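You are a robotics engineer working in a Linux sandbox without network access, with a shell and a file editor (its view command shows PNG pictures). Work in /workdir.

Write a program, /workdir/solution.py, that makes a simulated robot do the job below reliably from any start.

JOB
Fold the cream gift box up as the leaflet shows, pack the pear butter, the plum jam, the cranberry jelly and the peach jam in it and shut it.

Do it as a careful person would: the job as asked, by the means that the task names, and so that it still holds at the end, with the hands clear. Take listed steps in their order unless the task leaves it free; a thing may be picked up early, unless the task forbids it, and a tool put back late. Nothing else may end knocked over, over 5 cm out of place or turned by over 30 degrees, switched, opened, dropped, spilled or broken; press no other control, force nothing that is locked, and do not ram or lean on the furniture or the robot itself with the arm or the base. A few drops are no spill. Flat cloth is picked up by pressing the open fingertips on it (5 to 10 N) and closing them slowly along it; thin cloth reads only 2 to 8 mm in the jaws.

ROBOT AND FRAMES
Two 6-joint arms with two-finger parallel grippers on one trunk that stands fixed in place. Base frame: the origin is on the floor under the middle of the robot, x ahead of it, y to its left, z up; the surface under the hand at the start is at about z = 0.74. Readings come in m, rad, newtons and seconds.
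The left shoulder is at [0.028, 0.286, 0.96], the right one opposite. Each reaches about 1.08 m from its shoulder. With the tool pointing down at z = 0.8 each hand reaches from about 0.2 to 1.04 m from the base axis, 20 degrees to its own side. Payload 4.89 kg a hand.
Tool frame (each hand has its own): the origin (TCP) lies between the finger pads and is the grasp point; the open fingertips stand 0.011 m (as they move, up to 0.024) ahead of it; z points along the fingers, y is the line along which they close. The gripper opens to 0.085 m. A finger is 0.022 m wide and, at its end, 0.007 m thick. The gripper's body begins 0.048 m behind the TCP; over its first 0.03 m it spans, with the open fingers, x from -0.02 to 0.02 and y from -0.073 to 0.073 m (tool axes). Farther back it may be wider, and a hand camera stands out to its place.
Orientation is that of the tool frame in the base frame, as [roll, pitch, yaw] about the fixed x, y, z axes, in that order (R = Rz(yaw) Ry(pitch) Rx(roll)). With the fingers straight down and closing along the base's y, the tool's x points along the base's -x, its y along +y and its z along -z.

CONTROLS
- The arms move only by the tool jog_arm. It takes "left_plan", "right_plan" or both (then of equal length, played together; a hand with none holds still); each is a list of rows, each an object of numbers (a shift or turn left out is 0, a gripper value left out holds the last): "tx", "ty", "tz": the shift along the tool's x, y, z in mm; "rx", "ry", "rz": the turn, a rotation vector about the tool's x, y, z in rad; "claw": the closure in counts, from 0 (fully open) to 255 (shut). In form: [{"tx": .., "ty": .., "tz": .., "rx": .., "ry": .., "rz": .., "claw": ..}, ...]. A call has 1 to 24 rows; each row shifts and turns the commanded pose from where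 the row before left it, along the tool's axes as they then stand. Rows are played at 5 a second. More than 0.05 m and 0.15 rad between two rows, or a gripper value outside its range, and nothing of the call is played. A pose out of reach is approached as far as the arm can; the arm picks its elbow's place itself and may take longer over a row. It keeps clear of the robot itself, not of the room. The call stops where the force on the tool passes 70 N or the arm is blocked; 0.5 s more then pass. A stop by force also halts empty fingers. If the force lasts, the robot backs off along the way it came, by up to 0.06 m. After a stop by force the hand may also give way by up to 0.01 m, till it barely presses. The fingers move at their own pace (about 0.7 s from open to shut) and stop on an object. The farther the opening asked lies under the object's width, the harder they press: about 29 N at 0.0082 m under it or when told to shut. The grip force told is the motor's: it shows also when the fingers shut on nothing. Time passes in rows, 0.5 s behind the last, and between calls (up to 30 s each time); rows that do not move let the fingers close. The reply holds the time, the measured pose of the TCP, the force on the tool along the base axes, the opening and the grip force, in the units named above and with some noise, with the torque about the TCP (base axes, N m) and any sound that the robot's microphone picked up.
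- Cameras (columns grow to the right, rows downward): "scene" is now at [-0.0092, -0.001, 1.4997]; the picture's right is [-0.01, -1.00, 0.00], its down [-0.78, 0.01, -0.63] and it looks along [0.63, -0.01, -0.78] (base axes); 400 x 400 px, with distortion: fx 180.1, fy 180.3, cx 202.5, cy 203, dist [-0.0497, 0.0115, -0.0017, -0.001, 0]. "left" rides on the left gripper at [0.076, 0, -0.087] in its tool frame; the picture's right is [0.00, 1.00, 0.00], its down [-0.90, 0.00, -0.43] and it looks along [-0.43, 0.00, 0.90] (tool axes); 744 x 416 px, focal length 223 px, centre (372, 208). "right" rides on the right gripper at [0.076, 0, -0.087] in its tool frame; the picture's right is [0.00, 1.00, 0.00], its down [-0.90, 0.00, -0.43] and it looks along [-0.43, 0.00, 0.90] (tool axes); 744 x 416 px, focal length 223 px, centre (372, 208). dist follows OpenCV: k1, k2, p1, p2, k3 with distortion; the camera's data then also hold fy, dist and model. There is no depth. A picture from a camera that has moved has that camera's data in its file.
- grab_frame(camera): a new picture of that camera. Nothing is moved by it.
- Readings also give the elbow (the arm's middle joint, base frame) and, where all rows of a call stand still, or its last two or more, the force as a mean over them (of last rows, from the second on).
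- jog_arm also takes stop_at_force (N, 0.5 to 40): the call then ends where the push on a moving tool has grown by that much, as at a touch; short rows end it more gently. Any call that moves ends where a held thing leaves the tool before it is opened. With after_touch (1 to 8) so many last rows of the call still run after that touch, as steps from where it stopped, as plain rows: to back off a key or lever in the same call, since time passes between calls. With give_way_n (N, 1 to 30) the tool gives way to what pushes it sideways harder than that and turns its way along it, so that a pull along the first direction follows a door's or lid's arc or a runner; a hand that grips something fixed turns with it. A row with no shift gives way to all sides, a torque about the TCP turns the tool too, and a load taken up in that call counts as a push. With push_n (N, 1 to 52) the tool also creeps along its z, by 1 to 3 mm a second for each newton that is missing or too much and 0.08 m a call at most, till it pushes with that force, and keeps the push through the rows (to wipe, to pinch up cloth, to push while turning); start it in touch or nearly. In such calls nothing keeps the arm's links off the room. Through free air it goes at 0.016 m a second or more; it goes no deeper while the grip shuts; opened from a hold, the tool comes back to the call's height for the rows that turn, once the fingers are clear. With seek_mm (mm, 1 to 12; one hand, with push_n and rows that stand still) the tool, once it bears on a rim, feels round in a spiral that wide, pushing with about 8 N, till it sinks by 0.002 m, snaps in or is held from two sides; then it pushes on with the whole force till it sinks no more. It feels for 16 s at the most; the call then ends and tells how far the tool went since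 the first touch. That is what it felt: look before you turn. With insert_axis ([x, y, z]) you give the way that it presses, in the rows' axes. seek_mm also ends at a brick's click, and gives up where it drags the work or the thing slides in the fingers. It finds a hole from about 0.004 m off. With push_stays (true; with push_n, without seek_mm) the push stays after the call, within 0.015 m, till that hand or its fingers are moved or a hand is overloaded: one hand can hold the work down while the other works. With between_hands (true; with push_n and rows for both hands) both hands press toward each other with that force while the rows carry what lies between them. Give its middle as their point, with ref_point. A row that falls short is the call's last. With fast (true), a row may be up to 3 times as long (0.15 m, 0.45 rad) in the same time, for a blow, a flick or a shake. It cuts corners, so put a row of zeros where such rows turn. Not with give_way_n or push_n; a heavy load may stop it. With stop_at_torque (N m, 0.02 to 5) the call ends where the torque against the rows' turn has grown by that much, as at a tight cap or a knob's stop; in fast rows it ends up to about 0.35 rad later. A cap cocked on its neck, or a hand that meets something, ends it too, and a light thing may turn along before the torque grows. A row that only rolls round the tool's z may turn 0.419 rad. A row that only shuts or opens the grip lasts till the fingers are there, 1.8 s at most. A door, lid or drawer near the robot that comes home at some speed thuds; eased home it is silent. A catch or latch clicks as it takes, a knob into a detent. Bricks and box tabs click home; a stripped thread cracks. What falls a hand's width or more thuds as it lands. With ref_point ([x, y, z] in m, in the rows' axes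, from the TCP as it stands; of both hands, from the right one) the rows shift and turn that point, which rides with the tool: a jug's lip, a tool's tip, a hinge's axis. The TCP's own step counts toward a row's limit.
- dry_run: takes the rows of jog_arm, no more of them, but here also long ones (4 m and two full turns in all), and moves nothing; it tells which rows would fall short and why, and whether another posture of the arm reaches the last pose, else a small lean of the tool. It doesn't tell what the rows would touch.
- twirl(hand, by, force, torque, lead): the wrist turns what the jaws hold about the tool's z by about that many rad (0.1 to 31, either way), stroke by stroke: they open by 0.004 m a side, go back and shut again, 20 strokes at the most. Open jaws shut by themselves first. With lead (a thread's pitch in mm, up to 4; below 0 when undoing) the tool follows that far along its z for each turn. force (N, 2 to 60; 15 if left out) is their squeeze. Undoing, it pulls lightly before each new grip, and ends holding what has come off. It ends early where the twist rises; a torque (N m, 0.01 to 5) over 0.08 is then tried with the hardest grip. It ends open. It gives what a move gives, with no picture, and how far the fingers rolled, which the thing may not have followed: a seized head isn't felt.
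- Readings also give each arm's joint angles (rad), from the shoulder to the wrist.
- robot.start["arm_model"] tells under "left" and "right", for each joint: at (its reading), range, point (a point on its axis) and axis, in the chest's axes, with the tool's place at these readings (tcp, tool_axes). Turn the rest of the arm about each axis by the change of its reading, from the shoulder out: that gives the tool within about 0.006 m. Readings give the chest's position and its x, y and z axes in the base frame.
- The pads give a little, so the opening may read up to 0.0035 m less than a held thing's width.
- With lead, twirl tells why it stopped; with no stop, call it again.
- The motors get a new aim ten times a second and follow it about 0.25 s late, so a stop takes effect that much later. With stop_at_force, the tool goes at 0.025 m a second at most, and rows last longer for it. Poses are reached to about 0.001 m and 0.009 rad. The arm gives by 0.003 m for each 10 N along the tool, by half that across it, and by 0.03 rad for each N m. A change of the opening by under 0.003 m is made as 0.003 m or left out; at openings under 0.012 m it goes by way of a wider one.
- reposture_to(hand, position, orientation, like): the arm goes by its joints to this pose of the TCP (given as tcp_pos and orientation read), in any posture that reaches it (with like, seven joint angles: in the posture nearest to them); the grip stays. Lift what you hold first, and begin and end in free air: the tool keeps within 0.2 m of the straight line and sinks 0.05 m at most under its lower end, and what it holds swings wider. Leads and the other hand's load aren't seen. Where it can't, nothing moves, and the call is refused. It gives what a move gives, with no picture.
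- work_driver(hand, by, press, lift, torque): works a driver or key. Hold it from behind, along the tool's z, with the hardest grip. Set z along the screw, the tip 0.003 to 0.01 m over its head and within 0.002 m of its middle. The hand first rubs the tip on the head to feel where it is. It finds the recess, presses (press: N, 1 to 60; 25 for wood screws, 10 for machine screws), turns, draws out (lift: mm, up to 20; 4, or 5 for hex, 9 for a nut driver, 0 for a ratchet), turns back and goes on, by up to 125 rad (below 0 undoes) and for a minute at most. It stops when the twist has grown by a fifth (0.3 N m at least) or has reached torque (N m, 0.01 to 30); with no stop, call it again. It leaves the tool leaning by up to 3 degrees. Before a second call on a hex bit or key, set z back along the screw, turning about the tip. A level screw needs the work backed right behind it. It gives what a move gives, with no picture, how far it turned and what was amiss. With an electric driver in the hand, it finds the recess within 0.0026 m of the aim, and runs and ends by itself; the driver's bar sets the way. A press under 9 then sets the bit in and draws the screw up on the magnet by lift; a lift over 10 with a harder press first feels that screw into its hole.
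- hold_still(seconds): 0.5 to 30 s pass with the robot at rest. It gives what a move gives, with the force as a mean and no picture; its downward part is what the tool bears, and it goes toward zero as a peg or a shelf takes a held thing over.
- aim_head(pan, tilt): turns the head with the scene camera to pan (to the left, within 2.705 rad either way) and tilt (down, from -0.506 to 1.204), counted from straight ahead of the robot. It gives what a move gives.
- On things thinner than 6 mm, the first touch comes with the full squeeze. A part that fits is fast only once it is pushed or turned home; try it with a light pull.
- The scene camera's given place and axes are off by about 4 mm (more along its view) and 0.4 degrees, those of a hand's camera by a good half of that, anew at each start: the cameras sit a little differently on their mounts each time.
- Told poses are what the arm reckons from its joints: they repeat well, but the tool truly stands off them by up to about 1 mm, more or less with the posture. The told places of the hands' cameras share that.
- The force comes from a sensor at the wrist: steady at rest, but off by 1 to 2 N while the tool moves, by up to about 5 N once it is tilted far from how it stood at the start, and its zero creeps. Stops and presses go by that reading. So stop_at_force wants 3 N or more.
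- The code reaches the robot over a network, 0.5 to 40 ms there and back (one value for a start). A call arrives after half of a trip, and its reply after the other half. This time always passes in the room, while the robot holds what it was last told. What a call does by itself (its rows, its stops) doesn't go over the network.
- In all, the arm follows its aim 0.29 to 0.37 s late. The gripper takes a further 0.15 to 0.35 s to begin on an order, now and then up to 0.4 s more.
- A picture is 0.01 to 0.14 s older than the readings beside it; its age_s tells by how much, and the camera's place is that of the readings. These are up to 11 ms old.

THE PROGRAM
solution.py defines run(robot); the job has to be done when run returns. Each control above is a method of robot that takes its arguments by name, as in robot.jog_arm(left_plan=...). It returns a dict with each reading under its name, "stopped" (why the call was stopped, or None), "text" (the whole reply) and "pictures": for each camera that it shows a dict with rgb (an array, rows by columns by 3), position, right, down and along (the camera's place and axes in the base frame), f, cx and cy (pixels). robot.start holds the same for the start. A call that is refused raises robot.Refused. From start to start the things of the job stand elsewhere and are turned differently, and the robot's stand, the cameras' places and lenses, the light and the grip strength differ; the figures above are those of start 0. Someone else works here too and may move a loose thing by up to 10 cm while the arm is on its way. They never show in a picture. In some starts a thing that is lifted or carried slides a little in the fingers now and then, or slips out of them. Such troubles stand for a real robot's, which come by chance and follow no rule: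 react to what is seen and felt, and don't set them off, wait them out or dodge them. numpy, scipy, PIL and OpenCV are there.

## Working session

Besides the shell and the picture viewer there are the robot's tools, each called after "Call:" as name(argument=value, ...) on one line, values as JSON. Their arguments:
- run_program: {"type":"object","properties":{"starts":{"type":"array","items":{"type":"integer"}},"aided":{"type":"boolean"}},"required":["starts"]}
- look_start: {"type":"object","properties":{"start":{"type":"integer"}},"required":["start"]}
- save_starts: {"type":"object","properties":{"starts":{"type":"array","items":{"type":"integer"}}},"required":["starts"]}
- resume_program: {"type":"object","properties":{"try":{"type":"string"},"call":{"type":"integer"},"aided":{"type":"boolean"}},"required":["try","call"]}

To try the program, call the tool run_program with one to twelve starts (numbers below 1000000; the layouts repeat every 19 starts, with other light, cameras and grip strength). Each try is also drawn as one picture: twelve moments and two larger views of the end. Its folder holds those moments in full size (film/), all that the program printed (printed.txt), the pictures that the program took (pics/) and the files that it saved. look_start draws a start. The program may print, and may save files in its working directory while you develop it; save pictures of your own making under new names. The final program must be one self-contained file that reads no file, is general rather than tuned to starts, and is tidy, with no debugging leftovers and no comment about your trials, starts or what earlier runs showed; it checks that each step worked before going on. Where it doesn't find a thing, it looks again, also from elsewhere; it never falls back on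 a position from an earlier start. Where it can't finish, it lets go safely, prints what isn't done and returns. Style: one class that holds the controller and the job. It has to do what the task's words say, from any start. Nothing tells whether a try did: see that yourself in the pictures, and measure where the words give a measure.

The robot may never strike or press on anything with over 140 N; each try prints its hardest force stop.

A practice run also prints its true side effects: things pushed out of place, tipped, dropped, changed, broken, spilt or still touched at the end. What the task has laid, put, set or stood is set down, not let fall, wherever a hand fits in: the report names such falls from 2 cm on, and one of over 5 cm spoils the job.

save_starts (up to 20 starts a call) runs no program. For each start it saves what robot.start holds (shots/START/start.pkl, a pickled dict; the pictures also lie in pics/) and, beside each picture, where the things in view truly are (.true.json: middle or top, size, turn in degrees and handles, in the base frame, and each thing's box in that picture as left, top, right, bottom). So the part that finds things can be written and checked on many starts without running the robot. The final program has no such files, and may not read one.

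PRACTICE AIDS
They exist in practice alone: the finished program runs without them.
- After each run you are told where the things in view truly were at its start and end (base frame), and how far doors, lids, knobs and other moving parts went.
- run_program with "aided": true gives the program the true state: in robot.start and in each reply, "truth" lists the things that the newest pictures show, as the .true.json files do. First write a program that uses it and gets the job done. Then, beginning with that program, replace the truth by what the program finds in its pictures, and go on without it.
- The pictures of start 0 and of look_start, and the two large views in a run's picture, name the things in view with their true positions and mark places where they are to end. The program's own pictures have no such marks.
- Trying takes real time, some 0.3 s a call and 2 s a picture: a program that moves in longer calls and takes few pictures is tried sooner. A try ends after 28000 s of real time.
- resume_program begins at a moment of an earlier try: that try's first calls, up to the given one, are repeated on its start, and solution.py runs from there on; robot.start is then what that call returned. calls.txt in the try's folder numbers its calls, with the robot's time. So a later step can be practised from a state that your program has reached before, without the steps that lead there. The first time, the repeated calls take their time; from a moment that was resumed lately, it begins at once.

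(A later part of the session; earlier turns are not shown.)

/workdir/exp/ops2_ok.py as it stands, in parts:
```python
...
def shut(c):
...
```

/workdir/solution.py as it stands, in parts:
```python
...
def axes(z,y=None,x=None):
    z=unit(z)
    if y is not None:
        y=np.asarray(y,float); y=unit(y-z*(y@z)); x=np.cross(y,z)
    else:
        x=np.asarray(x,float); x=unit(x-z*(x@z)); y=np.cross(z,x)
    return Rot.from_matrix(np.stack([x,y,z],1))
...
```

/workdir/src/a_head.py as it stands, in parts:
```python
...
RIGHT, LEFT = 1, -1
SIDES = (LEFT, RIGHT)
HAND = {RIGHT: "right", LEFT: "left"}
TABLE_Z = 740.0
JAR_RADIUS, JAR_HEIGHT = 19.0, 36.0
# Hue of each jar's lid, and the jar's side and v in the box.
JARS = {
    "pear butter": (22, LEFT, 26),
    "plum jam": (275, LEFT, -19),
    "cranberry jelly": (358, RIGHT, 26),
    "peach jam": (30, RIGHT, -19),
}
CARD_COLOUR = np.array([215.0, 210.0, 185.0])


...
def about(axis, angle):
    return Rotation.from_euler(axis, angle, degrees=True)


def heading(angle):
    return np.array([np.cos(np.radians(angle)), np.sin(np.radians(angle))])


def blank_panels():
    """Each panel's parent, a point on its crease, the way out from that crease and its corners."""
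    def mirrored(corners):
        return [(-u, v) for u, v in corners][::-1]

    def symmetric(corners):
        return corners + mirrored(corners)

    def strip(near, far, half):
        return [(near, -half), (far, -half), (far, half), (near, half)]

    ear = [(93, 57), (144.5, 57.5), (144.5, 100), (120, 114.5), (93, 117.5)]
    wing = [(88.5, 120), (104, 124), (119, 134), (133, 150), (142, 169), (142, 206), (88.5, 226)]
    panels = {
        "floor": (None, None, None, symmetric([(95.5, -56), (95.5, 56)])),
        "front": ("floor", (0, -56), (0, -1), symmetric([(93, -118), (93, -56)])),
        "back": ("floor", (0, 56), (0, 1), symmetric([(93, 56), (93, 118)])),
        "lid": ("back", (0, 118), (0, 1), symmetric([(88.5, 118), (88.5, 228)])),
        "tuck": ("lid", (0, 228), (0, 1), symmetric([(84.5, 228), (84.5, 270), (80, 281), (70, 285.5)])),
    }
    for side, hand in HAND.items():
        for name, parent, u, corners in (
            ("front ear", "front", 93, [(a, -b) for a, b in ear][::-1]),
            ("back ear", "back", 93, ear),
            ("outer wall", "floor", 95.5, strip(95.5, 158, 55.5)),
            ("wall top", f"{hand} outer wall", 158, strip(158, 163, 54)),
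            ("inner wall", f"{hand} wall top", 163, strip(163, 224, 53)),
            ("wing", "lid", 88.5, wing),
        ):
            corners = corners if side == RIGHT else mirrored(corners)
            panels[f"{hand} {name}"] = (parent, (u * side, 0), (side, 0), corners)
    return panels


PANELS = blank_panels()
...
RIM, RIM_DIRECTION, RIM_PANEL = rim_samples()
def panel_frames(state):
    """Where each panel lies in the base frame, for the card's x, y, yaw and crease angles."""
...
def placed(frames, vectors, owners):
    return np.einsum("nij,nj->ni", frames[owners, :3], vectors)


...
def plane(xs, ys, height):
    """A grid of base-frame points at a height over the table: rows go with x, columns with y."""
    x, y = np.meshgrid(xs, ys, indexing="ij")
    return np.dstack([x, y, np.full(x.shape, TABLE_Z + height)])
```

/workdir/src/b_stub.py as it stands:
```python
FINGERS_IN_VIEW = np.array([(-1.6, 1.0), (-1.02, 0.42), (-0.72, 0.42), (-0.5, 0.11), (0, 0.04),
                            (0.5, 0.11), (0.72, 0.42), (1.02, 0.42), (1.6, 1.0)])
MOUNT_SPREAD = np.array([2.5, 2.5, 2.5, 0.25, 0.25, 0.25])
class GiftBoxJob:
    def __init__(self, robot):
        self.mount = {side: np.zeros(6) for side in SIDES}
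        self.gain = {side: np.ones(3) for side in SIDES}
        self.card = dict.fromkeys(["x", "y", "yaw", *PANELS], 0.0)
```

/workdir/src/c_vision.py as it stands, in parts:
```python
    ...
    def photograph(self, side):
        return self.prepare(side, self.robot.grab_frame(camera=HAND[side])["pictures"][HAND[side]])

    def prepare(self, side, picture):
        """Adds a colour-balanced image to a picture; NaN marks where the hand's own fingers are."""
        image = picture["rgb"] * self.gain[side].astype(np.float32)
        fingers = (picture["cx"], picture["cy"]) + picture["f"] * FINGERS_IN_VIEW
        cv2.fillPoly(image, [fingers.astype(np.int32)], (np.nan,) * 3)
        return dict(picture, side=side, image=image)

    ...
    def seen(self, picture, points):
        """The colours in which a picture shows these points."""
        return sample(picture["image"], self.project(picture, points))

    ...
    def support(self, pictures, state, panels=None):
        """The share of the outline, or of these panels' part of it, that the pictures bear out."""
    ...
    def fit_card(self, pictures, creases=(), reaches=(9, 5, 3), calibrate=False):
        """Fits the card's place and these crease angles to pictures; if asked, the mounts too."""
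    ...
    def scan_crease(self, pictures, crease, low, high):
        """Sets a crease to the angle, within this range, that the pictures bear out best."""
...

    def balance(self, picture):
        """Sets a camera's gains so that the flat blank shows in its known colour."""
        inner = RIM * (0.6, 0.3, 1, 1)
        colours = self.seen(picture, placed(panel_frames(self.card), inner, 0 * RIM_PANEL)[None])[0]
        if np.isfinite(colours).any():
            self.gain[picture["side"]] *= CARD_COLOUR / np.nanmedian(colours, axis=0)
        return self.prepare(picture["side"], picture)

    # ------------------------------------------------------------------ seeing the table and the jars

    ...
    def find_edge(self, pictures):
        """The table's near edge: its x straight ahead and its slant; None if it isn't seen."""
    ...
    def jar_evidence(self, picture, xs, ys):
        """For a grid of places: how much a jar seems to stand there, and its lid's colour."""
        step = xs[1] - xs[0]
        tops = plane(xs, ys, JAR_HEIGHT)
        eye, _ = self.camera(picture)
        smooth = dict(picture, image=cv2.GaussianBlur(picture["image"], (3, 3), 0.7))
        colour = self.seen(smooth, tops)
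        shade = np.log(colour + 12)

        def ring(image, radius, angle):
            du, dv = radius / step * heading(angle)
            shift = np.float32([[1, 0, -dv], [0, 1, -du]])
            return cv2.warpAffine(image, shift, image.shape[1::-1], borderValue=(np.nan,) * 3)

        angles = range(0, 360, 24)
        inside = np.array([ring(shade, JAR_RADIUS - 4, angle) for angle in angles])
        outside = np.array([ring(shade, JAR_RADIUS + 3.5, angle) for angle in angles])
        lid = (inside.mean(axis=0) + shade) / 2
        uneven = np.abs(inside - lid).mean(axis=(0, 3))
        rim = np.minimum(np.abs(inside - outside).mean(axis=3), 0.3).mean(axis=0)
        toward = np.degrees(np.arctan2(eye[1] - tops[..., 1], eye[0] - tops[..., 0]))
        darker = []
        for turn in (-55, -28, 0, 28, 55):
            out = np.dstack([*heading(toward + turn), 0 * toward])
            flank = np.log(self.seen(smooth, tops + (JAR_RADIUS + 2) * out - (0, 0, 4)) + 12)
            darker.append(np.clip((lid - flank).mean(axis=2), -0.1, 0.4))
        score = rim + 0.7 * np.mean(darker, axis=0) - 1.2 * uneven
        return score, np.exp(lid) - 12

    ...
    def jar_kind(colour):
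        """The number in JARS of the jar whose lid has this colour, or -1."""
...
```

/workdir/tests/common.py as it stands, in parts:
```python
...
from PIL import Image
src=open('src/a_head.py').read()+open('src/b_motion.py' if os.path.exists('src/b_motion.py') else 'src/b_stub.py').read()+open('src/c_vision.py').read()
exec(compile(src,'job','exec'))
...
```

View /workdir/view/a.png

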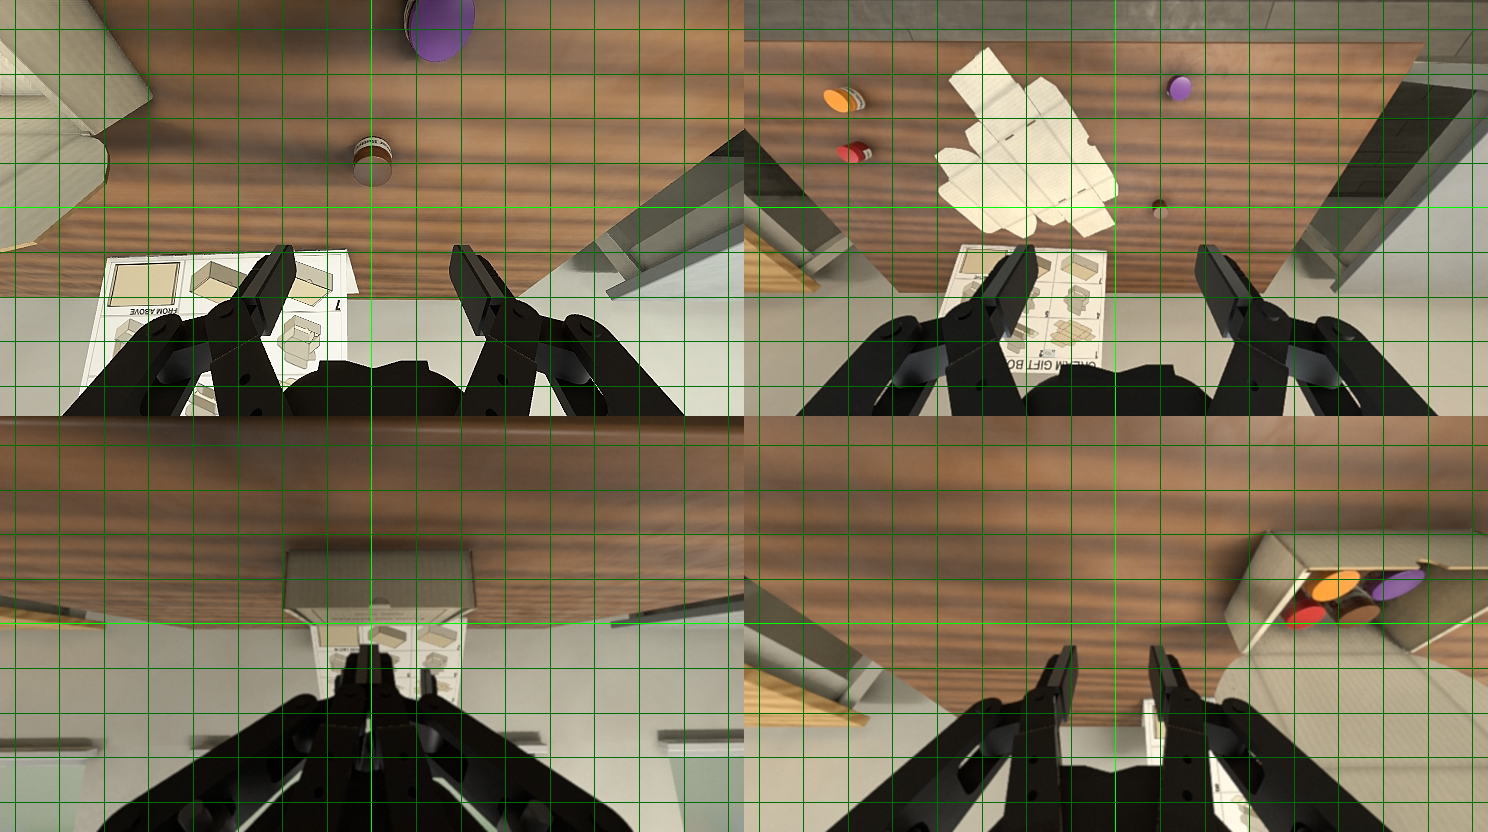

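```bash
cd /workdir; rm src/b_stub.py
python - <<'E'
s=open('src/a_head.py').read()
s=s.replace('''# Hue of each jar's lid, and the jar's side and v in the box.
JARS = {
    "pear butter": (22, LEFT, 26),
    "plum jam": (275, LEFT, -19),
    "cranberry jelly": (358, RIGHT, 26),
    "peach jam": (30, RIGHT, -19),
}
CARD_COLOUR = np.array([215.0, 210.0, 185.0])
''','''# The jars in the order of packing, each with its place in the box.
JARS = {"pear butter": (-29, 26), "plum jam": (-29, -19), "cranberry jelly": (29, 26), "peach jam": (29, -19)}
CARD_COLOUR = np.array([215.0, 210.0, 185.0])
# How far a hand camera may sit off its told place (mm) and axes (degrees).
MOUNT_SPREAD = np.array([2.5, 2.5, 2.5, 0.25, 0.25, 0.25])
# One half of the open hand as its own camera sees it, in focal lengths from the picture's middle.
HALF_HAND_IN_VIEW = [(0.26, 0.64), (0.4, 0.7), (0.44, 0.6), (0.31, 0.3), (0.33, 0.13), (0.47, 0.13),
                     (0.66, 0.37), (0.78, 0.43), (1.0, 0.44), (1.5, 0.96)]
# The hand as balls (x, y, z, radius in the tool's frame), and the corners of its shut fingertips.
HAND_BALLS = np.array([(0, k * y, z, r) for k in (-1, 1) for y, z, r in
                       ((35, 9, 10), (37, -12, 12), (53, -45, 20), (53, -70, 22))]
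                      + [(0, 0, -80, 38), (0, 0, -135, 48), (81, 0, -97, 22)], float)
TIP_CORNERS = np.array([(x, k * y, z) for x in (-11, 11) for k in (-1, 1) for y, z in ((6.5, 0), (13, -7))])
OPEN, SHUT = 85.0, 0.0
UP = np.array([0.0, 0.0, 1.0])
# The frame that the box has when it stands square to the robot, set on the floor's origin.
SQUARE = {"x": 0.0, "y": 0.0, "yaw": -90.0}
''')
s=s.replace('''def blank_panels():
    """Each panel's parent, a point on its crease, the way out from that crease and its corners."""
    def mirrored(corners):
        return [(-u, v) for u, v in corners][::-1]

    def symmetric(corners):
        return corners + mirrored(corners)

''','''def mirrored(corners):
    return [(-u, v) for u, v in corners][::-1]


def symmetric(corners):
    return corners + mirrored(corners)


# ---------------------------------------------------------------------- the shape of the card

def blank_panels():
    """Each panel's parent, a point on its crease, the way out from that crease and its corners."""
''')
open('src/a_head.py','w').write(s.rstrip()+'\n')
s=open('src/c_vision.py').read()
s=s.replace('picture["f"] * FINGERS_IN_VIEW','picture["f"] * np.array(symmetric(HALF_HAND_IN_VIEW))')
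open('src/c_vision.py','w').write(s)
E
cat > src/a_poses.py <<'E'


# ---------------------------------------------------------------------- poses of a hand
# A pose is the TCP's place, the tool's turn and the gap between the fingers (None leaves it).

def tool(side_lean=0, back_lean=0, spin=0):
    """Fingers down and closing along u; then spun, and leaned toward +u and toward +v."""
    down = Rotation.from_matrix([[0, -1, 0], [-1, 0, 0], [0, 0, -1]])
    return about("x", -back_lean) * about("y", side_lean) * down * about("z", spin)


def finger_reach(gap):
    """How far the fingertips stand ahead of the TCP at a gap."""
    return 11 + (np.sqrt(57.1 ** 2 - (gap / 2 - 4.9) ** 2) - 43) * 13 / 14


def claw_counts(gap):
    return float(np.clip(255 * (41.2 - np.degrees(np.arcsin((gap / 2 - 4.9) / 57.1))) / 46.1, 0, 255))


def tip(point, turn, gap=None, ahead=24.0):
    """The pose in which the shut fingers would end at a point."""
    return np.asarray(point, float) - turn.apply((0, 0, ahead)), turn, gap


def shifted(pose, offset, gap=None):
    return pose[0] + offset, pose[1], gap


def backed(pose, distance, gap=None):
    return shifted(pose, pose[1].apply((0, 0, -distance)), gap)


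def standoff(turn, normal):
    """How far the middle of the shut fingertips is from a face that they touch."""
    return np.max(-turn.apply(TIP_CORNERS) @ normal)


def behind_panel(hinge, out, radius, angle, turn, clearance=0, up=UP):
    """Shut fingers against the back of a panel that has swung from 'out' toward 'up' by an angle."""
    (cos, sin), out = heading(angle), np.array(out, float)
    normal = out * sin - up * cos
    contact = hinge + radius * (out * cos + up * sin)
    return tip(contact + normal * (standoff(turn, normal) + 0.8 + clearance), turn, SHUT)


def ready_pose(side, gap=None):
    return np.array([230.0 * side, -50, 200]), tool(0, -10), gap


def look_pose(side):
    return np.array([130.0 * side, 10, 310]), tool(5 * side, 0, -90 * side), OPEN


def lid_lift_pose(angle):
    return behind_panel((66, 56, 1), (0, 1, 0), 185, angle, tool(58), np.interp(angle, [0, 80], [10, 0]))


def back_wall_pose(angle):
    turn = tool(np.interp(angle, [110, 140], [58, 35]), np.interp(angle, [70, 100], [0, 10]))
    radius = np.interp(angle, [100, 140], [185, 52])
    return behind_panel((66, 56, 1), (0, 1, 0), radius, angle, turn, np.interp(angle, [0, 80], [10, 0]))


def front_wall_pose(angle, side=RIGHT):
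    turn = tool(20 * side, -30)
    if angle >= 60:
        return behind_panel((35 * side, -56, 1), (0, -1, 0), 46, angle, turn)
    cos, sin = heading(angle)
    rim = np.array([35 * side, -56 - 62 * cos, 62 * sin])
    return tip(rim + tool(0, -30).apply((11.5, 0, 16)), turn, SHUT)


def ear_pose(side, end, angle):
    """Against an ear of the back wall (end +1) or of the front wall (end -1)."""
    lean = np.interp(angle, [90, 150], [50 if end > 0 else 40, 35])
    turn = tool(side * lean, end * np.interp(angle, [0, 60, 130], [12, 0, -27 if end > 0 else -10]))
    return behind_panel((93 * side, 56.5 * end, 15), (side, 0, 0), 36, angle, turn, up=np.array([0, -end, 0.0]))


def side_lift_pose(side, hinge_u, radius, angle):
    """Under a side panel: in from beyond the table's edge, then up and in toward its middle."""
    turn = about("z", side * np.interp(angle, [20, 70], [-12, 0])) * tool(side * np.interp(angle, [20, 70], [66, 58]))
    hinge = (hinge_u * side, np.interp(angle, [30, 80], [-45, -8]), 1.5)
    return behind_panel(hinge, (side, 0, 0), radius, angle, turn, np.interp(angle, [0, 60], [10, 0]))


def roll_pose(side, outer, fold, radius):
    """One finger on the inner wall, which is folded so far over the outer; the other backs the outer."""
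    hinge, normal = np.array([95.5, 1]), heading(outer + fold - 90)
    contact = hinge + 62.5 * heading(outer) + 5 * heading(outer + min(fold, 90)) + radius * heading(outer + fold)
    lean, gap = 55, 60
    if outer >= 70:
        backing = hinge + np.interp(fold, [100, 150], [28, 62.5 - radius]) * heading(outer)
        span = backing + 0.8 * (heading(outer - 90) - normal) - contact
        lean, gap = np.degrees(np.arctan2(-span[1], span[0])), np.linalg.norm(span)
    across, along = -heading(-lean), -heading(90 - lean)
    bulge = max(-(y * across + z * along) @ normal for y, z in ((0, 0), (6.5, 0), (13, -7)))
    u, w = contact + normal * (bulge + 0.8) - across * gap / 2 - along * finger_reach(gap)
    return np.array([u * side, -18, w]), tool(side * lean), gap


# The outer wall's angle, the fold and the finger's radius along the roll of a side.
ROLL = [(47, 40, 40), (60, 55, 40), (75, 66, 39), (87, 76, 38), (90, 88, 37), (90, 103, 36), (90, 120, 37),
        (90, 135, 44), (90, 150, 52), (90, 165, 52), (90, 173, 52), (90, 180, 52)]
LID_HINGE = np.array([0, 56, 63.0])


def tuck_grip_pose(lid, tuck, gap=None):
    """The left hand's fingers either side of the tuck flap, from its free end."""
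    tilt, flap = about("x", lid), about("x", lid + tuck)
    return tip(LID_HINGE + tilt.apply((-45, 0, 110)) + flap.apply((0, 0, 26)), flap * tool(spin=90), gap)


def wing_grip_pose(side, lid, wing, gap=None):
    tilt, flap = about("x", lid), about("x", lid) * about("z", -wing * side)
    point = LID_HINGE + tilt.apply((88.5 * side, 0, 60)) + flap.apply((34 * side, 0, 0))
    return tip(point, flap * tool(33 * side, 0, -90 * side), gap)


def lid_push_pose(lid, height=50):
    """Spread fingers on the back of the lid, so far from its hinge."""
    cos, sin = heading(lid)
    point = LID_HINGE + (-5, np.interp(lid, [75, 90], [10, 0]) - height * sin, height * cos)
    return tip(point, tool(), 78, finger_reach(78))


def tuck_push_pose(v, w):
    """Shut fingers from the front, with their lower corner at this place."""
    turn = tool(0, -55)
    return tip((10, v, w) + turn.apply((11, 0, 0)), turn, SHUT)
E
cat > src/b_motion.py <<'E'


class GiftBoxJob:
    """Moves the hands, keeps what the cameras have shown of the card and the jars, and does the job."""

    def __init__(self, robot):
        self.robot = robot
        self.reading = robot.start
        self.aim = {side: self.measured(side) for side in SIDES}
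        self.clicks = 0
        self.carrier = None
        self.mount = {side: np.zeros(6) for side in SIDES}
        self.gain = {side: np.ones(3) for side in SIDES}
        self.card = dict.fromkeys(["x", "y", "yaw", *PANELS], 0.0)
        self.edge = None
        self.jars = {}

    # ------------------------------------------------------------------ moving the hands

    def measured(self, side):
        hand = HAND[side]
        turn = Rotation.from_euler("xyz", self.reading[f"{hand}_orientation"])
        return 1000 * np.array(self.reading[f"{hand}_tcp_pos"]), turn, None

    def gap(self, side):
        return 1000 * self.reading[f"{HAND[side]}_finger_gap"]

    def force(self, side):
        """The force on a hand, along the box's axes."""
        return about("z", -self.card["yaw"]).apply(self.reading[f"{HAND[side]}_force"])

    def note(self, reply):
        self.reading = reply
        self.clicks += sum(line.count("click") for line in re.findall("heard:.*", reply["text"]))

    def wait(self, seconds):
        self.note(self.robot.hold_still(seconds=seconds))

    def in_base(self, pose, frame=None):
        """A pose of the box's frame, or of another frame on the table, in the base frame."""
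        frame = frame or self.card
        turn = about("z", frame["yaw"])
        return turn.apply(pose[0]) + (frame["x"], frame["y"], TABLE_Z), turn * pose[1], pose[2]

    def in_box(self, place):
        """The u and v of a place on the table."""
        return about("z", -self.card["yaw"]).apply((place[0] - self.card["x"], place[1] - self.card["y"], 0))[:2]

    def steps(self, paths, step, turn):
        """Cuts the hands' paths into equally many poses, at most so many mm and degrees apart."""
        tracks = {side: [self.aim[side]] for side in paths}
        for index in range(max(map(len, paths.values()))):
            legs = {}
            for side, path in paths.items():
                start, end = tracks[side][-1], path[min(index, len(path) - 1)]
                legs[side] = start, end[0] - start[0], (start[1].inv() * end[1]).as_rotvec(), end[2]
            count = 1 + int(max(max(np.linalg.norm(shift) / step, np.degrees(np.linalg.norm(spin)) / turn)
                                for _, shift, spin, _ in legs.values()) - 1e-6)
            for side, (start, shift, spin, gap) in legs.items():
                tracks[side] += [(start[0] + share * shift, start[1] * Rotation.from_rotvec(share * spin), gap)
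                                 for share in np.arange(1, count + 1) / count]
        return {side: track[1:] for side, track in tracks.items()}

    @staticmethod
    def row(start, end):
        values = [*start[1].inv().apply(end[0] - start[0]), *(start[1].inv() * end[1]).as_rotvec()]
        row = dict(zip(("tx", "ty", "tz", "rx", "ry", "rz"), map(float, values)))
        return row if end[2] is None else dict(row, claw=claw_counts(end[2]))

    def move(self, paths, step=40.0, turn=7.5, hold=0, touch=None):
        """Takes hands through base-frame poses. Returns False if a touch or a lost jar ended it early."""
        tracks = self.steps(paths, step, turn)
        for track in tracks.values():
            track += [(*track[-1][:2], None)] * hold
        options = {"stop_at_force": touch} if touch else {}
        while any(tracks.values()):
            plans = {f"{HAND[side]}_plan": list(map(self.row, [self.aim[side], *track], track[:24]))
                     for side, track in tracks.items()}
            self.note(self.robot.jog_arm(**plans, **options))
            stop = self.reading["stopped"] or ("out of reach" if "out of reach" in self.reading["text"] else "")
            for side, track in tracks.items():
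                self.aim[side] = self.measured(side) if stop else track[:24][-1]
            if not stop:
                tracks = {side: track[24:] for side, track in tracks.items()}
            elif "left the tool" in stop and self.carrier is None:
                played = int(re.search(r"row (\d+)", stop).group(1))
                rest = {side: track[played - 1:] for side, track in tracks.items()}
                tracks = self.steps(rest, 1.01 * step, 1.01 * turn)
            elif "left the tool" in stop or "as was asked" in stop:
                return False
            else:
                raise RuntimeError(f"a move was stopped: {stop}")
        return True

    def together(self, paths, frame=None, **options):
        return self.move({side: [self.in_base(pose, frame) for pose in path] for side, path in paths.items()},
                         **options)

    def go(self, side, *poses, **options):
        """Takes one hand through poses of the box's frame."""
        return self.together({side: poses}, **options)

    def grip(self, side, gap, hold=2):
        """Sets the fingers to a gap and returns the gap that they reach."""
        self.move({side: [shifted(self.aim[side], 0, gap)]}, hold=hold)
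        return self.gap(side)

    def press(self, side, u, v, turn, force=23, ahead=24.0):
        """Holds the card down on the table with the fingertips; returns where they are aimed."""
        point = np.array([u, v, 0.5 + standoff(turn, UP)])
        self.go(side, tip(point + 5 * UP, turn, None, ahead), hold=1)
        rest = self.force(side)
        for _ in range(6):
            pose = tip(point, turn, None, ahead)
            self.go(side, pose, step=2, hold=1)
            felt = self.force(side) - rest
            if felt[2] > force - 3 and np.hypot(*felt[:2]) < 3:
                break
            point += felt[0] / 8, felt[1] / 8, -min(3, (force + 1 - felt[2]) / 5)
        if felt[2] < force / 2:
            raise RuntimeError("the fingers found no card to hold down")
        return pose

    def pinch_wall(self, side, v=-18, depth=25, turn=tool()):
        """Takes hold of a finished side wall from above."""
        pose = tip((93 * side, v, depth), turn)
        self.go(side, backed(pose, 80, 34), pose)
        if not 4 < self.grip(side, SHUT, 5) < 10:
            raise RuntimeError(f"the {HAND[side]} wall is not between the fingers")

    def let_go(self, side, gap=30, distance=80):
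        """Opens the fingers to a gap and draws them straight back."""
        self.grip(side, gap, 4)
        self.move({side: [backed(self.aim[side], distance)]})
E
cat > src/d_job.py <<'E'

    # ------------------------------------------------------------------ looking round

    def survey(self, views):
        """Pictures of the table from these views, each with both hands."""
        pictures = []
        for u, v, w, lean, spin in views:
            self.together({side: [(np.array([u * side, v, w]), tool(0, lean, -spin * side), OPEN)] for side in SIDES},
                          SQUARE, hold=1)
            pictures += [self.photograph(side) for side in SIDES]
        return pictures

    def find_things(self):
        """Finds the flat blank, the table's edge and the jars, and with them how the cameras sit."""
        pictures = []
        for views in (SURVEY_VIEWS[:2], SURVEY_VIEWS[2:]):
            pictures += self.survey(views)
            if self.match_blank(pictures) < 0.55:
                continue
            for side in SIDES:
                self.balance([picture for picture in pictures if picture["side"] == side])
            pictures = [self.prepare(picture["side"], picture) for picture in pictures]
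            self.fit_card(pictures)
            sure = self.fit_card(pictures, reaches=(4, 3, 3), calibrate=True)
            self.edge = self.find_edge(pictures)
            if sure > 0.8 and self.edge is not None and self.find_jars(pictures, JARS):
                return
        raise RuntimeError("the blank, the table's edge or a jar was not found")

    def look(self, **expected):
        """Looks at the box from both sides and measures its place and its creases.

        The creases named are searched for within the given ranges first.
        """
        self.together({side: [ready_pose(side), look_pose(side)] for side in SIDES}, hold=1)
        pictures = [self.photograph(side) for side in SIDES]
        self.read_card(pictures, {name.replace("_", " "): span for name, span in expected.items()})
        self.together({side: [ready_pose(side, SHUT)] for side in SIDES})
        return pictures

    def read_card(self, pictures, expected):
        for name, (low, high) in expected.items():
            self.card[name] = (low + high) / 2
        for name, (low, high) in expected.items():
            self.scan_crease(pictures, name, low, high)
        return self.fit_card(pictures, [name for name in PANELS if name != "floor"])

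    # ------------------------------------------------------------------ handling the jars

    def room_for_hand(self, name, pose):
        """How far a hand in this pose stays from the other jars and from the standing card."""
        rim = placed(panel_frames(self.card), RIM, RIM_PANEL)
        lids = [(*(place + JAR_RADIUS * heading(angle)), TABLE_Z + height) for other, place in self.jars.items()
                if other != name for angle in range(0, 360, 30) for height in (18, JAR_HEIGHT)]
        obstacles = np.vstack([rim[rim[:, 2] > TABLE_Z + 10], *lids, (0, 0, 0)])
        balls = pose[0] + pose[1].apply(HAND_BALLS[:, :3])
        return (np.linalg.norm(balls[:, None] - obstacles, axis=2) - HAND_BALLS[:, 3:]).min()

    def jar_pose(self, name, side, place):
        """The base-frame pose in which a hand holds a jar at this place, turned to where there is room."""
        poses = [(np.array([*place, TABLE_Z + GRIP_HEIGHT]), about("z", -90 + yaw * side) * JAR_GRIP, None)
                 for yaw in (0, 25, -25, 50, -50, 75, 95)]
        return max(poses, key=lambda pose: min(self.room_for_hand(name, pose), 10))

    def take_jar(self, name):
        """Grips a jar from above after a close look; returns the hand, or None if that failed."""
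        side = LEFT if self.jars[name][1] > 0 else RIGHT
        pose = self.jar_pose(name, side, self.jars[name])
        self.move({side: [backed(pose, 150, OPEN)]})
        for _ in range(3):
            self.move({side: [backed(pose, 48)]}, hold=1)
            if not self.centre_jar(self.photograph(side), name):
                break
            moved = np.linalg.norm(self.jars[name] - pose[0][:2])
            pose = self.jar_pose(name, side, self.jars[name])
            if moved > 12:
                self.move({side: [backed(self.aim[side], 60), backed(pose, 108)]})
                continue
            self.move({side: [backed(pose, 35, 62)]}, hold=2)
            if self.move({side: [pose]}, step=5, touch=7) and abs(self.grip(side, SHUT) - 2 * JAR_RADIUS) < 3:
                self.carrier = side
                return side
            self.grip(side, 62)
        self.move({side: [backed(self.aim[side], 110)]})
        return None

    def carry_height(self, name, start, end):
        """The TCP's z for carrying a jar along a line: low, unless another jar is near it."""
        line = np.linspace(start, end, 40)
        near = any(np.linalg.norm(line - place, axis=1).min() < 70
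                   for other, place in self.jars.items() if other != name)
        return TABLE_Z + GRIP_HEIGHT + (48 if near else 14)

    def carry(self, name, side, end):
        """Carries the held jar over the table to above a pose; returns False if it was lost."""
        place, turn, _ = self.aim[side]
        height = self.carry_height(name, place[:2], end[0][:2])
        path = [(np.array([*place[:2], height]), turn, None), (np.array([*end[0][:2], height]), end[1], None)]
        return self.move({side: path}, step=25) and self.gap(side) > 30

    def set_down(self, side, pose):
        """Lowers the held jar till it stands, and lets go of it."""
        if self.move({side: [shifted(pose, 9 * UP)]}, step=12, hold=1):
            self.move({side: [shifted(pose, -2 * UP)]}, step=1.5, touch=4)
        held = self.gap(side) > 30
        self.carrier = None
        self.grip(side, 47)
        self.move({side: [shifted(self.aim[side], 45 * UP)]})
        return held

    def places_in_the_way(self, places):
        """Which of these places the blank sweeps on its way to the edge, or the hands while folding."""
        taken = np.zeros(len(places), bool)
        goal = self.folding_place()
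        for share in np.linspace(0, 1, 12):
            state = dict(self.card, **{key: self.card[key] + share * (goal[key] - self.card[key]) for key in goal})
            rim = placed(panel_frames(state), RIM[::2], RIM_PANEL[::2])[:, :2]
            taken |= np.linalg.norm(places[:, None] - rim, axis=2).min(axis=1) < 55
        u, v, _ = about("z", -goal["yaw"]).apply(np.c_[places - (goal["x"], goal["y"]), np.zeros(len(places))]).T
        return taken | (np.abs(u) < np.interp(v, [60, 120], [335, 300]))

    def park_jar(self, name):
        """Stands a jar on the nearest free place beside the work."""
        places = np.array([(self.edge[0] + x, y) for x in range(70, 341, 15) for y in range(-520, 521, 15)])
        free = ~np.any([self.places_in_the_way(places + (0, shift)) for shift in (-15, 15)], axis=0)
        for other, place in self.jars.items():
            free &= (np.linalg.norm(places - place, axis=1) > 85) | (other == name)
        side = self.take_jar(name)
        if side is None:
            return
        place = min(places[free], key=lambda place: np.linalg.norm(place - self.jars[name]))
        pose = self.jar_pose(name, side, place)
        if self.carry(name, side, pose) and self.set_down(side, pose):
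            self.jars[name] = place
        self.carrier = None
        self.move({side: [backed(self.aim[side], 110)]})

    def clear_jars(self):
        """Moves the jars that stand on the blank or near it out of the way."""
        for _ in range(4):
            self.find_things()
            crowding = [name for name in JARS if self.places_in_the_way(self.jars[name][None])[0]]
            if not crowding:
                return
            for name in crowding:
                self.park_jar(name)
        raise RuntimeError("a jar still stands in the way")

    # ------------------------------------------------------------------ folding the box

    def folding_place(self):
        """Where the blank lies with its front wall and a third of its floor over the table's edge."""
        return {"x": self.edge[0] + 11, "y": 0.0, "yaw": -90 + self.edge[1]}

    def drag_to_edge(self):
        """Slides the blank to the table's edge, where fingers can get under its panels."""
        for _ in range(7):
            goal = self.folding_place()
            if all(abs(self.card[key] - goal[key]) < limit for key, limit in (("x", 4), ("y", 10), ("yaw", 1.5))):
                return
            reach = finger_reach(80)
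            self.go(LEFT, tip((0, 45, 150), tool(), OPEN, reach), tip((0, 45, 50), tool(), OPEN, reach), hold=1)
            if self.support([self.photograph(LEFT)], self.card) < 0.5:
                self.clear_jars()
                continue
            self.go(LEFT, tip((0, 45, 20), tool(), 80, reach))
            pose = self.press(LEFT, 0, 45, tool(), 17, reach)
            self.together({LEFT: [pose]}, goal, step=3.5, turn=1.1, hold=1)
            self.card.update(goal)
            self.go(LEFT, shifted(pose, 100 * UP))
            self.together({side: [ready_pose(side), look_pose(side)] for side in SIDES}, hold=1)
            pictures = [self.photograph(side) for side in SIDES]
            self.match_blank(pictures)
            if self.fit_card(pictures) < 0.7:
                self.clear_jars()
        raise RuntimeError("the blank did not come to lie at the table's edge")

    def fold_back_wall(self):
        lifter, holder = tool(58), tool(-30)
        self.together({side: [ready_pose(side, SHUT)] for side in SIDES})
        # Pressing the overhanging front wall down tips the lid up, so that a finger gets under it.
        self.together({LEFT: [tip((0, -85, 60), tool(-15)), tip((0, -85, 12), tool(-15))],
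                       RIGHT: [tip((130, 243, 80), lifter), tip((115, 243, 22), lifter)]})
        self.go(LEFT, tip((0, -85, -10), tool(-15)), step=4, hold=1)
        self.go(RIGHT, tip((115, 238, 16), lifter), tip((66, 238, 16), lifter))
        self.go(LEFT, tip((0, -85, 40), tool(-15)), step=10)
        self.go(LEFT, tip((-55, -5, 40), holder))
        self.press(LEFT, -55, -5, holder)
        self.go(RIGHT, *map(lid_lift_pose, [*range(15, 91, 5), *range(80, 24, -10)]))
        # Card springs back, so the wall is folded well past upright, with the holding hand out of its way.
        self.go(LEFT, tip((-75, 0, 50), holder), tip((-185, 25, 50), holder))
        self.press(LEFT, -185, 30, holder)
        self.go(RIGHT, *map(back_wall_pose, range(30, 136, 5)))
        self.go(RIGHT, *map(back_wall_pose, (140, 145, 150, 155)), step=3)
        self.wait(30)
        self.go(RIGHT, *map(back_wall_pose, range(150, 69, -5)), tip((220, 130, 200), tool(30)))
        self.go(LEFT, tip((-185, 10, 90), holder))
        self.look(back=(60, 120))

    def fold_front_wall(self):
        holder, lifter = tool(-56), tool(20, -30)
        self.go(LEFT, tip((-150, 10, 70), holder), tip((-90, 20, 25), holder))
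        self.press(LEFT, -70, 20, holder)
        self.go(RIGHT, tip((35, -150, 60), lifter), tip((35, -150, -25), lifter), front_wall_pose(-8))
        self.go(RIGHT, *map(front_wall_pose, range(0, 131, 10)), step=6)
        self.go(RIGHT, *map(front_wall_pose, (137, 145, 150, 155)), step=4)
        self.wait(30)
        self.go(RIGHT, *map(front_wall_pose, range(140, 59, -20)), tip((60, -120, 90), lifter))
        self.go(LEFT, tip((-90, 20, 25), holder), tip((-150, 10, 80), holder))
        self.card.update({name: -13.0 for name in PANELS if "ear" in name})
        self.look(front=(60, 120))

    def hold_box(self, side):
        """Holds the box while the other hand works on the other side."""
        if side == RIGHT:
            self.pinch_wall(RIGHT)
        else:
            holder = tool(-35, -15)
            self.go(LEFT, tip((-70, 0, 110), holder, SHUT), tip((-45, 10, 60), holder), tip((-45, 10, 20), holder))
            self.press(LEFT, -45, 10, holder)

    def release_box(self, side):
        if side == RIGHT:
            self.let_go(RIGHT)
        else:
            holder = tool(-35, -15)
            self.go(LEFT, tip((-45, 10, 60), holder), tip((-70, 0, 110), holder))

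    def fold_ear(self, side, end, top=154):
        start = ear_pose(side, end, -40)
        self.go(side, shifted(start, (70 * side, 0, 100), SHUT), shifted(start, (45 * side, 0, 38)), start)
        self.go(side, *[ear_pose(side, end, angle) for angle in (*range(-30, top, 12), top)], hold=15)
        self.go(side, *[ear_pose(side, end, angle) for angle in (*range(top - 15, 70, -20), 70)],
                shifted(ear_pose(side, end, 70), (60 * side, 0, 70)))

    def fold_ears(self, side):
        self.hold_box(-side)
        for end in (1, -1):
            self.fold_ear(side, end)
        self.release_box(-side)
        self.look(**{f"{HAND[side]} {end} ear": (50, 120) for end in ("back", "front")})

    def crease_wall_top(self, side):
        """Folds the inner wall up once while the outer is held flat, so that it will bend there later."""
        holder = tool(-12 * side, 0, 90 * side)
        self.go(-side, tip((-100 * side, -15, 150), holder, SHUT), tip((124 * side, -8, 110), holder),
                tip((124 * side, -8, 20), holder))
        self.press(-side, 124 * side, -8, holder)
        start = side_lift_pose(side, 160.5, 45, -8)
        self.go(side, shifted(start, (50 * side, -8, 100), SHUT), shifted(start, (50 * side, -8, 0)), start)
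        self.go(side, *[side_lift_pose(side, 160.5, 45, angle) for angle in range(0, 111, 10)], hold=15)
        self.go(side, *[side_lift_pose(side, 160.5, 45, angle) for angle in range(100, -1, -20)])
        self.go(-side, tip((124 * side, -8, 110), holder), tip((-70 * side, -10, 130), tool(0, -10)))

    def square_walls(self, side):
        """Pushes the back and front walls upright again, which folding their ears has forced outward."""
        turn = about("z", 20 * side) * tool(58 * side)
        back = [behind_panel((78 * side, 56, 1), (0, 1, 0), 45, angle, turn) for angle in (55, 70, 92, 65)]
        self.go(side, tip((230 * side, -18, 130), tool(45 * side), SHUT), tip((230 * side, 110, 120), turn),
                tip((170 * side, 115, 80), turn), back[0])
        self.go(side, *back[1:3], step=4, hold=10)
        self.go(side, back[3], tip((170 * side, 100, 80), turn), tip((230 * side, 100, 120), turn))
        front = front_wall_pose(60, side)
        self.go(side, tip((200 * side, -60, 120), front[1]), tip((60 * side, -110, 90), front[1]), front)
        self.go(side, front_wall_pose(75, side), front_wall_pose(93, side), step=4, hold=10)
        self.go(side, front, tip((60 * side, -110, 90), front[1]), tip((200 * side, -80, 110), front[1]))

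    def fold_side(self, side):
        """Raises a side wall and rolls its inner half over the ears till the tabs are in their slots."""
        self.crease_wall_top(side)
        self.hold_box(-side)
        self.go(side, *[side_lift_pose(side, 95.5, 48, angle) for angle in range(-10, 91, 10)], hold=15)
        start = roll_pose(side, *ROLL[0])
        self.go(side, *[side_lift_pose(side, 95.5, 48, angle) for angle in (70, 50, 35)],
                shifted(start, (35 * side, 0, -10)))
        if side == RIGHT:
            self.square_walls(side)
        self.go(side, shifted(start, (25 * side, 0, 0), start[2]), hold=2)
        self.clicks = 0
        self.go(side, *[roll_pose(side, *stage) for stage in ROLL], step=5, turn=2.3)
        self.grip(side, SHUT, 5)
        self.let_go(side, distance=95)
        if not self.clicks:
            self.go(side, tip((91 * side, 0, 100), tool(), SHUT), tip((91 * side, 0, 70), tool()), hold=3)
            self.go(side, tip((91 * side, 0, 60), tool()), step=2, hold=2)
            self.go(side, tip((91 * side, 0, 110), tool()))
        self.release_box(-side)
        self.card.update({f"{HAND[side]} {name}": 90.0 for name in ("outer wall", "wall top", "inner wall")})
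        self.look()
        if not self.clicks:
            raise RuntimeError(f"the tabs of the {HAND[side]} wall did not click into their slots")

    def slide_onto_table(self):
        self.pinch_wall(RIGHT)
        shift = max(700, self.edge[0] + 130) - self.card["x"]
        self.move({RIGHT: [shifted(self.aim[RIGHT], (shift, 0, 1))]}, step=10)
        self.card["x"] += shift
        self.let_go(RIGHT)
        self.look()

    # ------------------------------------------------------------------ packing and shutting

    def put_jar_in(self, name):
        """Takes a jar from the table to its place in the box; returns whether it got there."""
        side = self.take_jar(name)
        if side is None:
            return False
        u, v = self.in_box(self.jars[name])
        wide = side * max(240, abs(u))
        place = np.array([*JARS[name], GRIP_HEIGHT + 2.5]), JAR_GRIP, None
        done = ((abs(u) >= 230 or self.carry(name, side, (self.in_base(shifted(place, (wide, v, 0) - place[0]))[0],
                                                         self.aim[side][1], None)))
                and self.carry(name, side, self.in_base((np.array([wide, -50, 0]), JAR_GRIP, None)))
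                and self.go(side, (np.array([wide, -50, 90]), JAR_GRIP, None),
                            (np.array([175 * side, -50, 117]), JAR_GRIP, None),
                            shifted(place, (0, -20, 75)), shifted(place, (0, 0, 45)), step=25)
                and self.set_down(side, self.in_base(place)))
        self.carrier = None
        if done:
            self.jars[name] = self.in_base(place)[0][:2]
            self.go(side, shifted(place, (0, -20, 95)))
        else:
            self.move({side: [shifted(self.aim[side], 80 * UP)]})
        self.go(side, ready_pose(side))
        return done

    def pack(self):
        for name in JARS:
            for _ in range(4):
                if self.put_jar_in(name):
                    break
                self.together({side: [ready_pose(side)] for side in SIDES})
                self.find_jars(self.survey(SURVEY_VIEWS[:2]), JARS)
                self.look()
            else:
                raise RuntimeError(f"the {name} could not be packed")
        self.find_jars(self.look(), JARS)

    def crease_tuck(self):
        self.pinch_wall(RIGHT, -5, 32, tool(0, -25))
        start = tuck_grip_pose(0, 0)
        self.go(LEFT, tip((-200, -50, 290), tool(), 67), backed(start, 70), start, hold=1)
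        if self.grip(LEFT, SHUT) < 1:
            raise RuntimeError("the tuck flap is not between the fingers")
        self.go(LEFT, *[tuck_grip_pose(-35 * angle / 110, angle) for angle in range(10, 111, 10)], hold=10)
        self.go(LEFT, *[tuck_grip_pose(np.interp(angle, [60, 110], [6, -35]), angle) for angle in range(100, 59, -10)],
                hold=1)
        self.let_go(LEFT, distance=60)
        self.go(LEFT, tip((-200, -70, 250), tool(0, -30)))
        self.let_go(RIGHT)
        self.look(tuck=(30, 90))

    def fold_wings(self):
        """Turns both wings in and tips the lid till the side walls keep them so."""
        self.together({side: [tip((220 * side, -40, 220), tool(20 * side), 51),
                              backed(wing_grip_pose(side, 0, 0), 80), wing_grip_pose(side, 0, 0)] for side in SIDES},
                      hold=1)
        self.together({side: [wing_grip_pose(side, 0, 0, SHUT)] for side in SIDES}, hold=2)
        if min(map(self.gap, SIDES)) < 1:
            raise RuntimeError("a wing is not between the fingers")
        self.together({side: [wing_grip_pose(side, 0, angle) for angle in (15, 30, 45, 60, 75, 85, 94)]
                       for side in SIDES}, turn=5.7, hold=3)
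        self.together({side: [wing_grip_pose(side, lid, np.interp(lid, [15, 35], [94, 91])) for lid in range(5, 41, 5)]
                       for side in SIDES}, turn=3.4, hold=3)

    def shut_lid(self):
        self.let_go(LEFT, 18, 50)
        self.go(LEFT, tip((-180, -60, 200), tool(-10, -30)))
        lid = lid_push_pose(40)
        self.go(LEFT, tip((-170, 30, 200), tool(), 78), shifted(lid, (0, 15, 80)), shifted(lid, (0, 10, 20)),
                shifted(lid, (0, 2, 2)))
        self.let_go(RIGHT, 18, 50)
        self.go(RIGHT, tip((130, -110, 140), tool(0, -55)), tuck_push_pose(-110, 150))
        self.go(LEFT, *map(lid_push_pose, (45, 50, 53)), step=5)
        self.go(RIGHT, *[tuck_push_pose(*at) for at in ((-75, 140), (-66, 122), (-58, 108), (-49, 97), (-42, 93))],
                step=5, hold=1)
        self.together({LEFT: [lid_push_pose(angle) for angle in (56, 60, 65)],
                       RIGHT: [tuck_push_pose(*at) for at in ((-40, 91), (-40.5, 88), (-44, 86))]}, step=2, hold=1)
        self.go(RIGHT, tuck_push_pose(-62, 88), tuck_push_pose(-130, 120), step=10)
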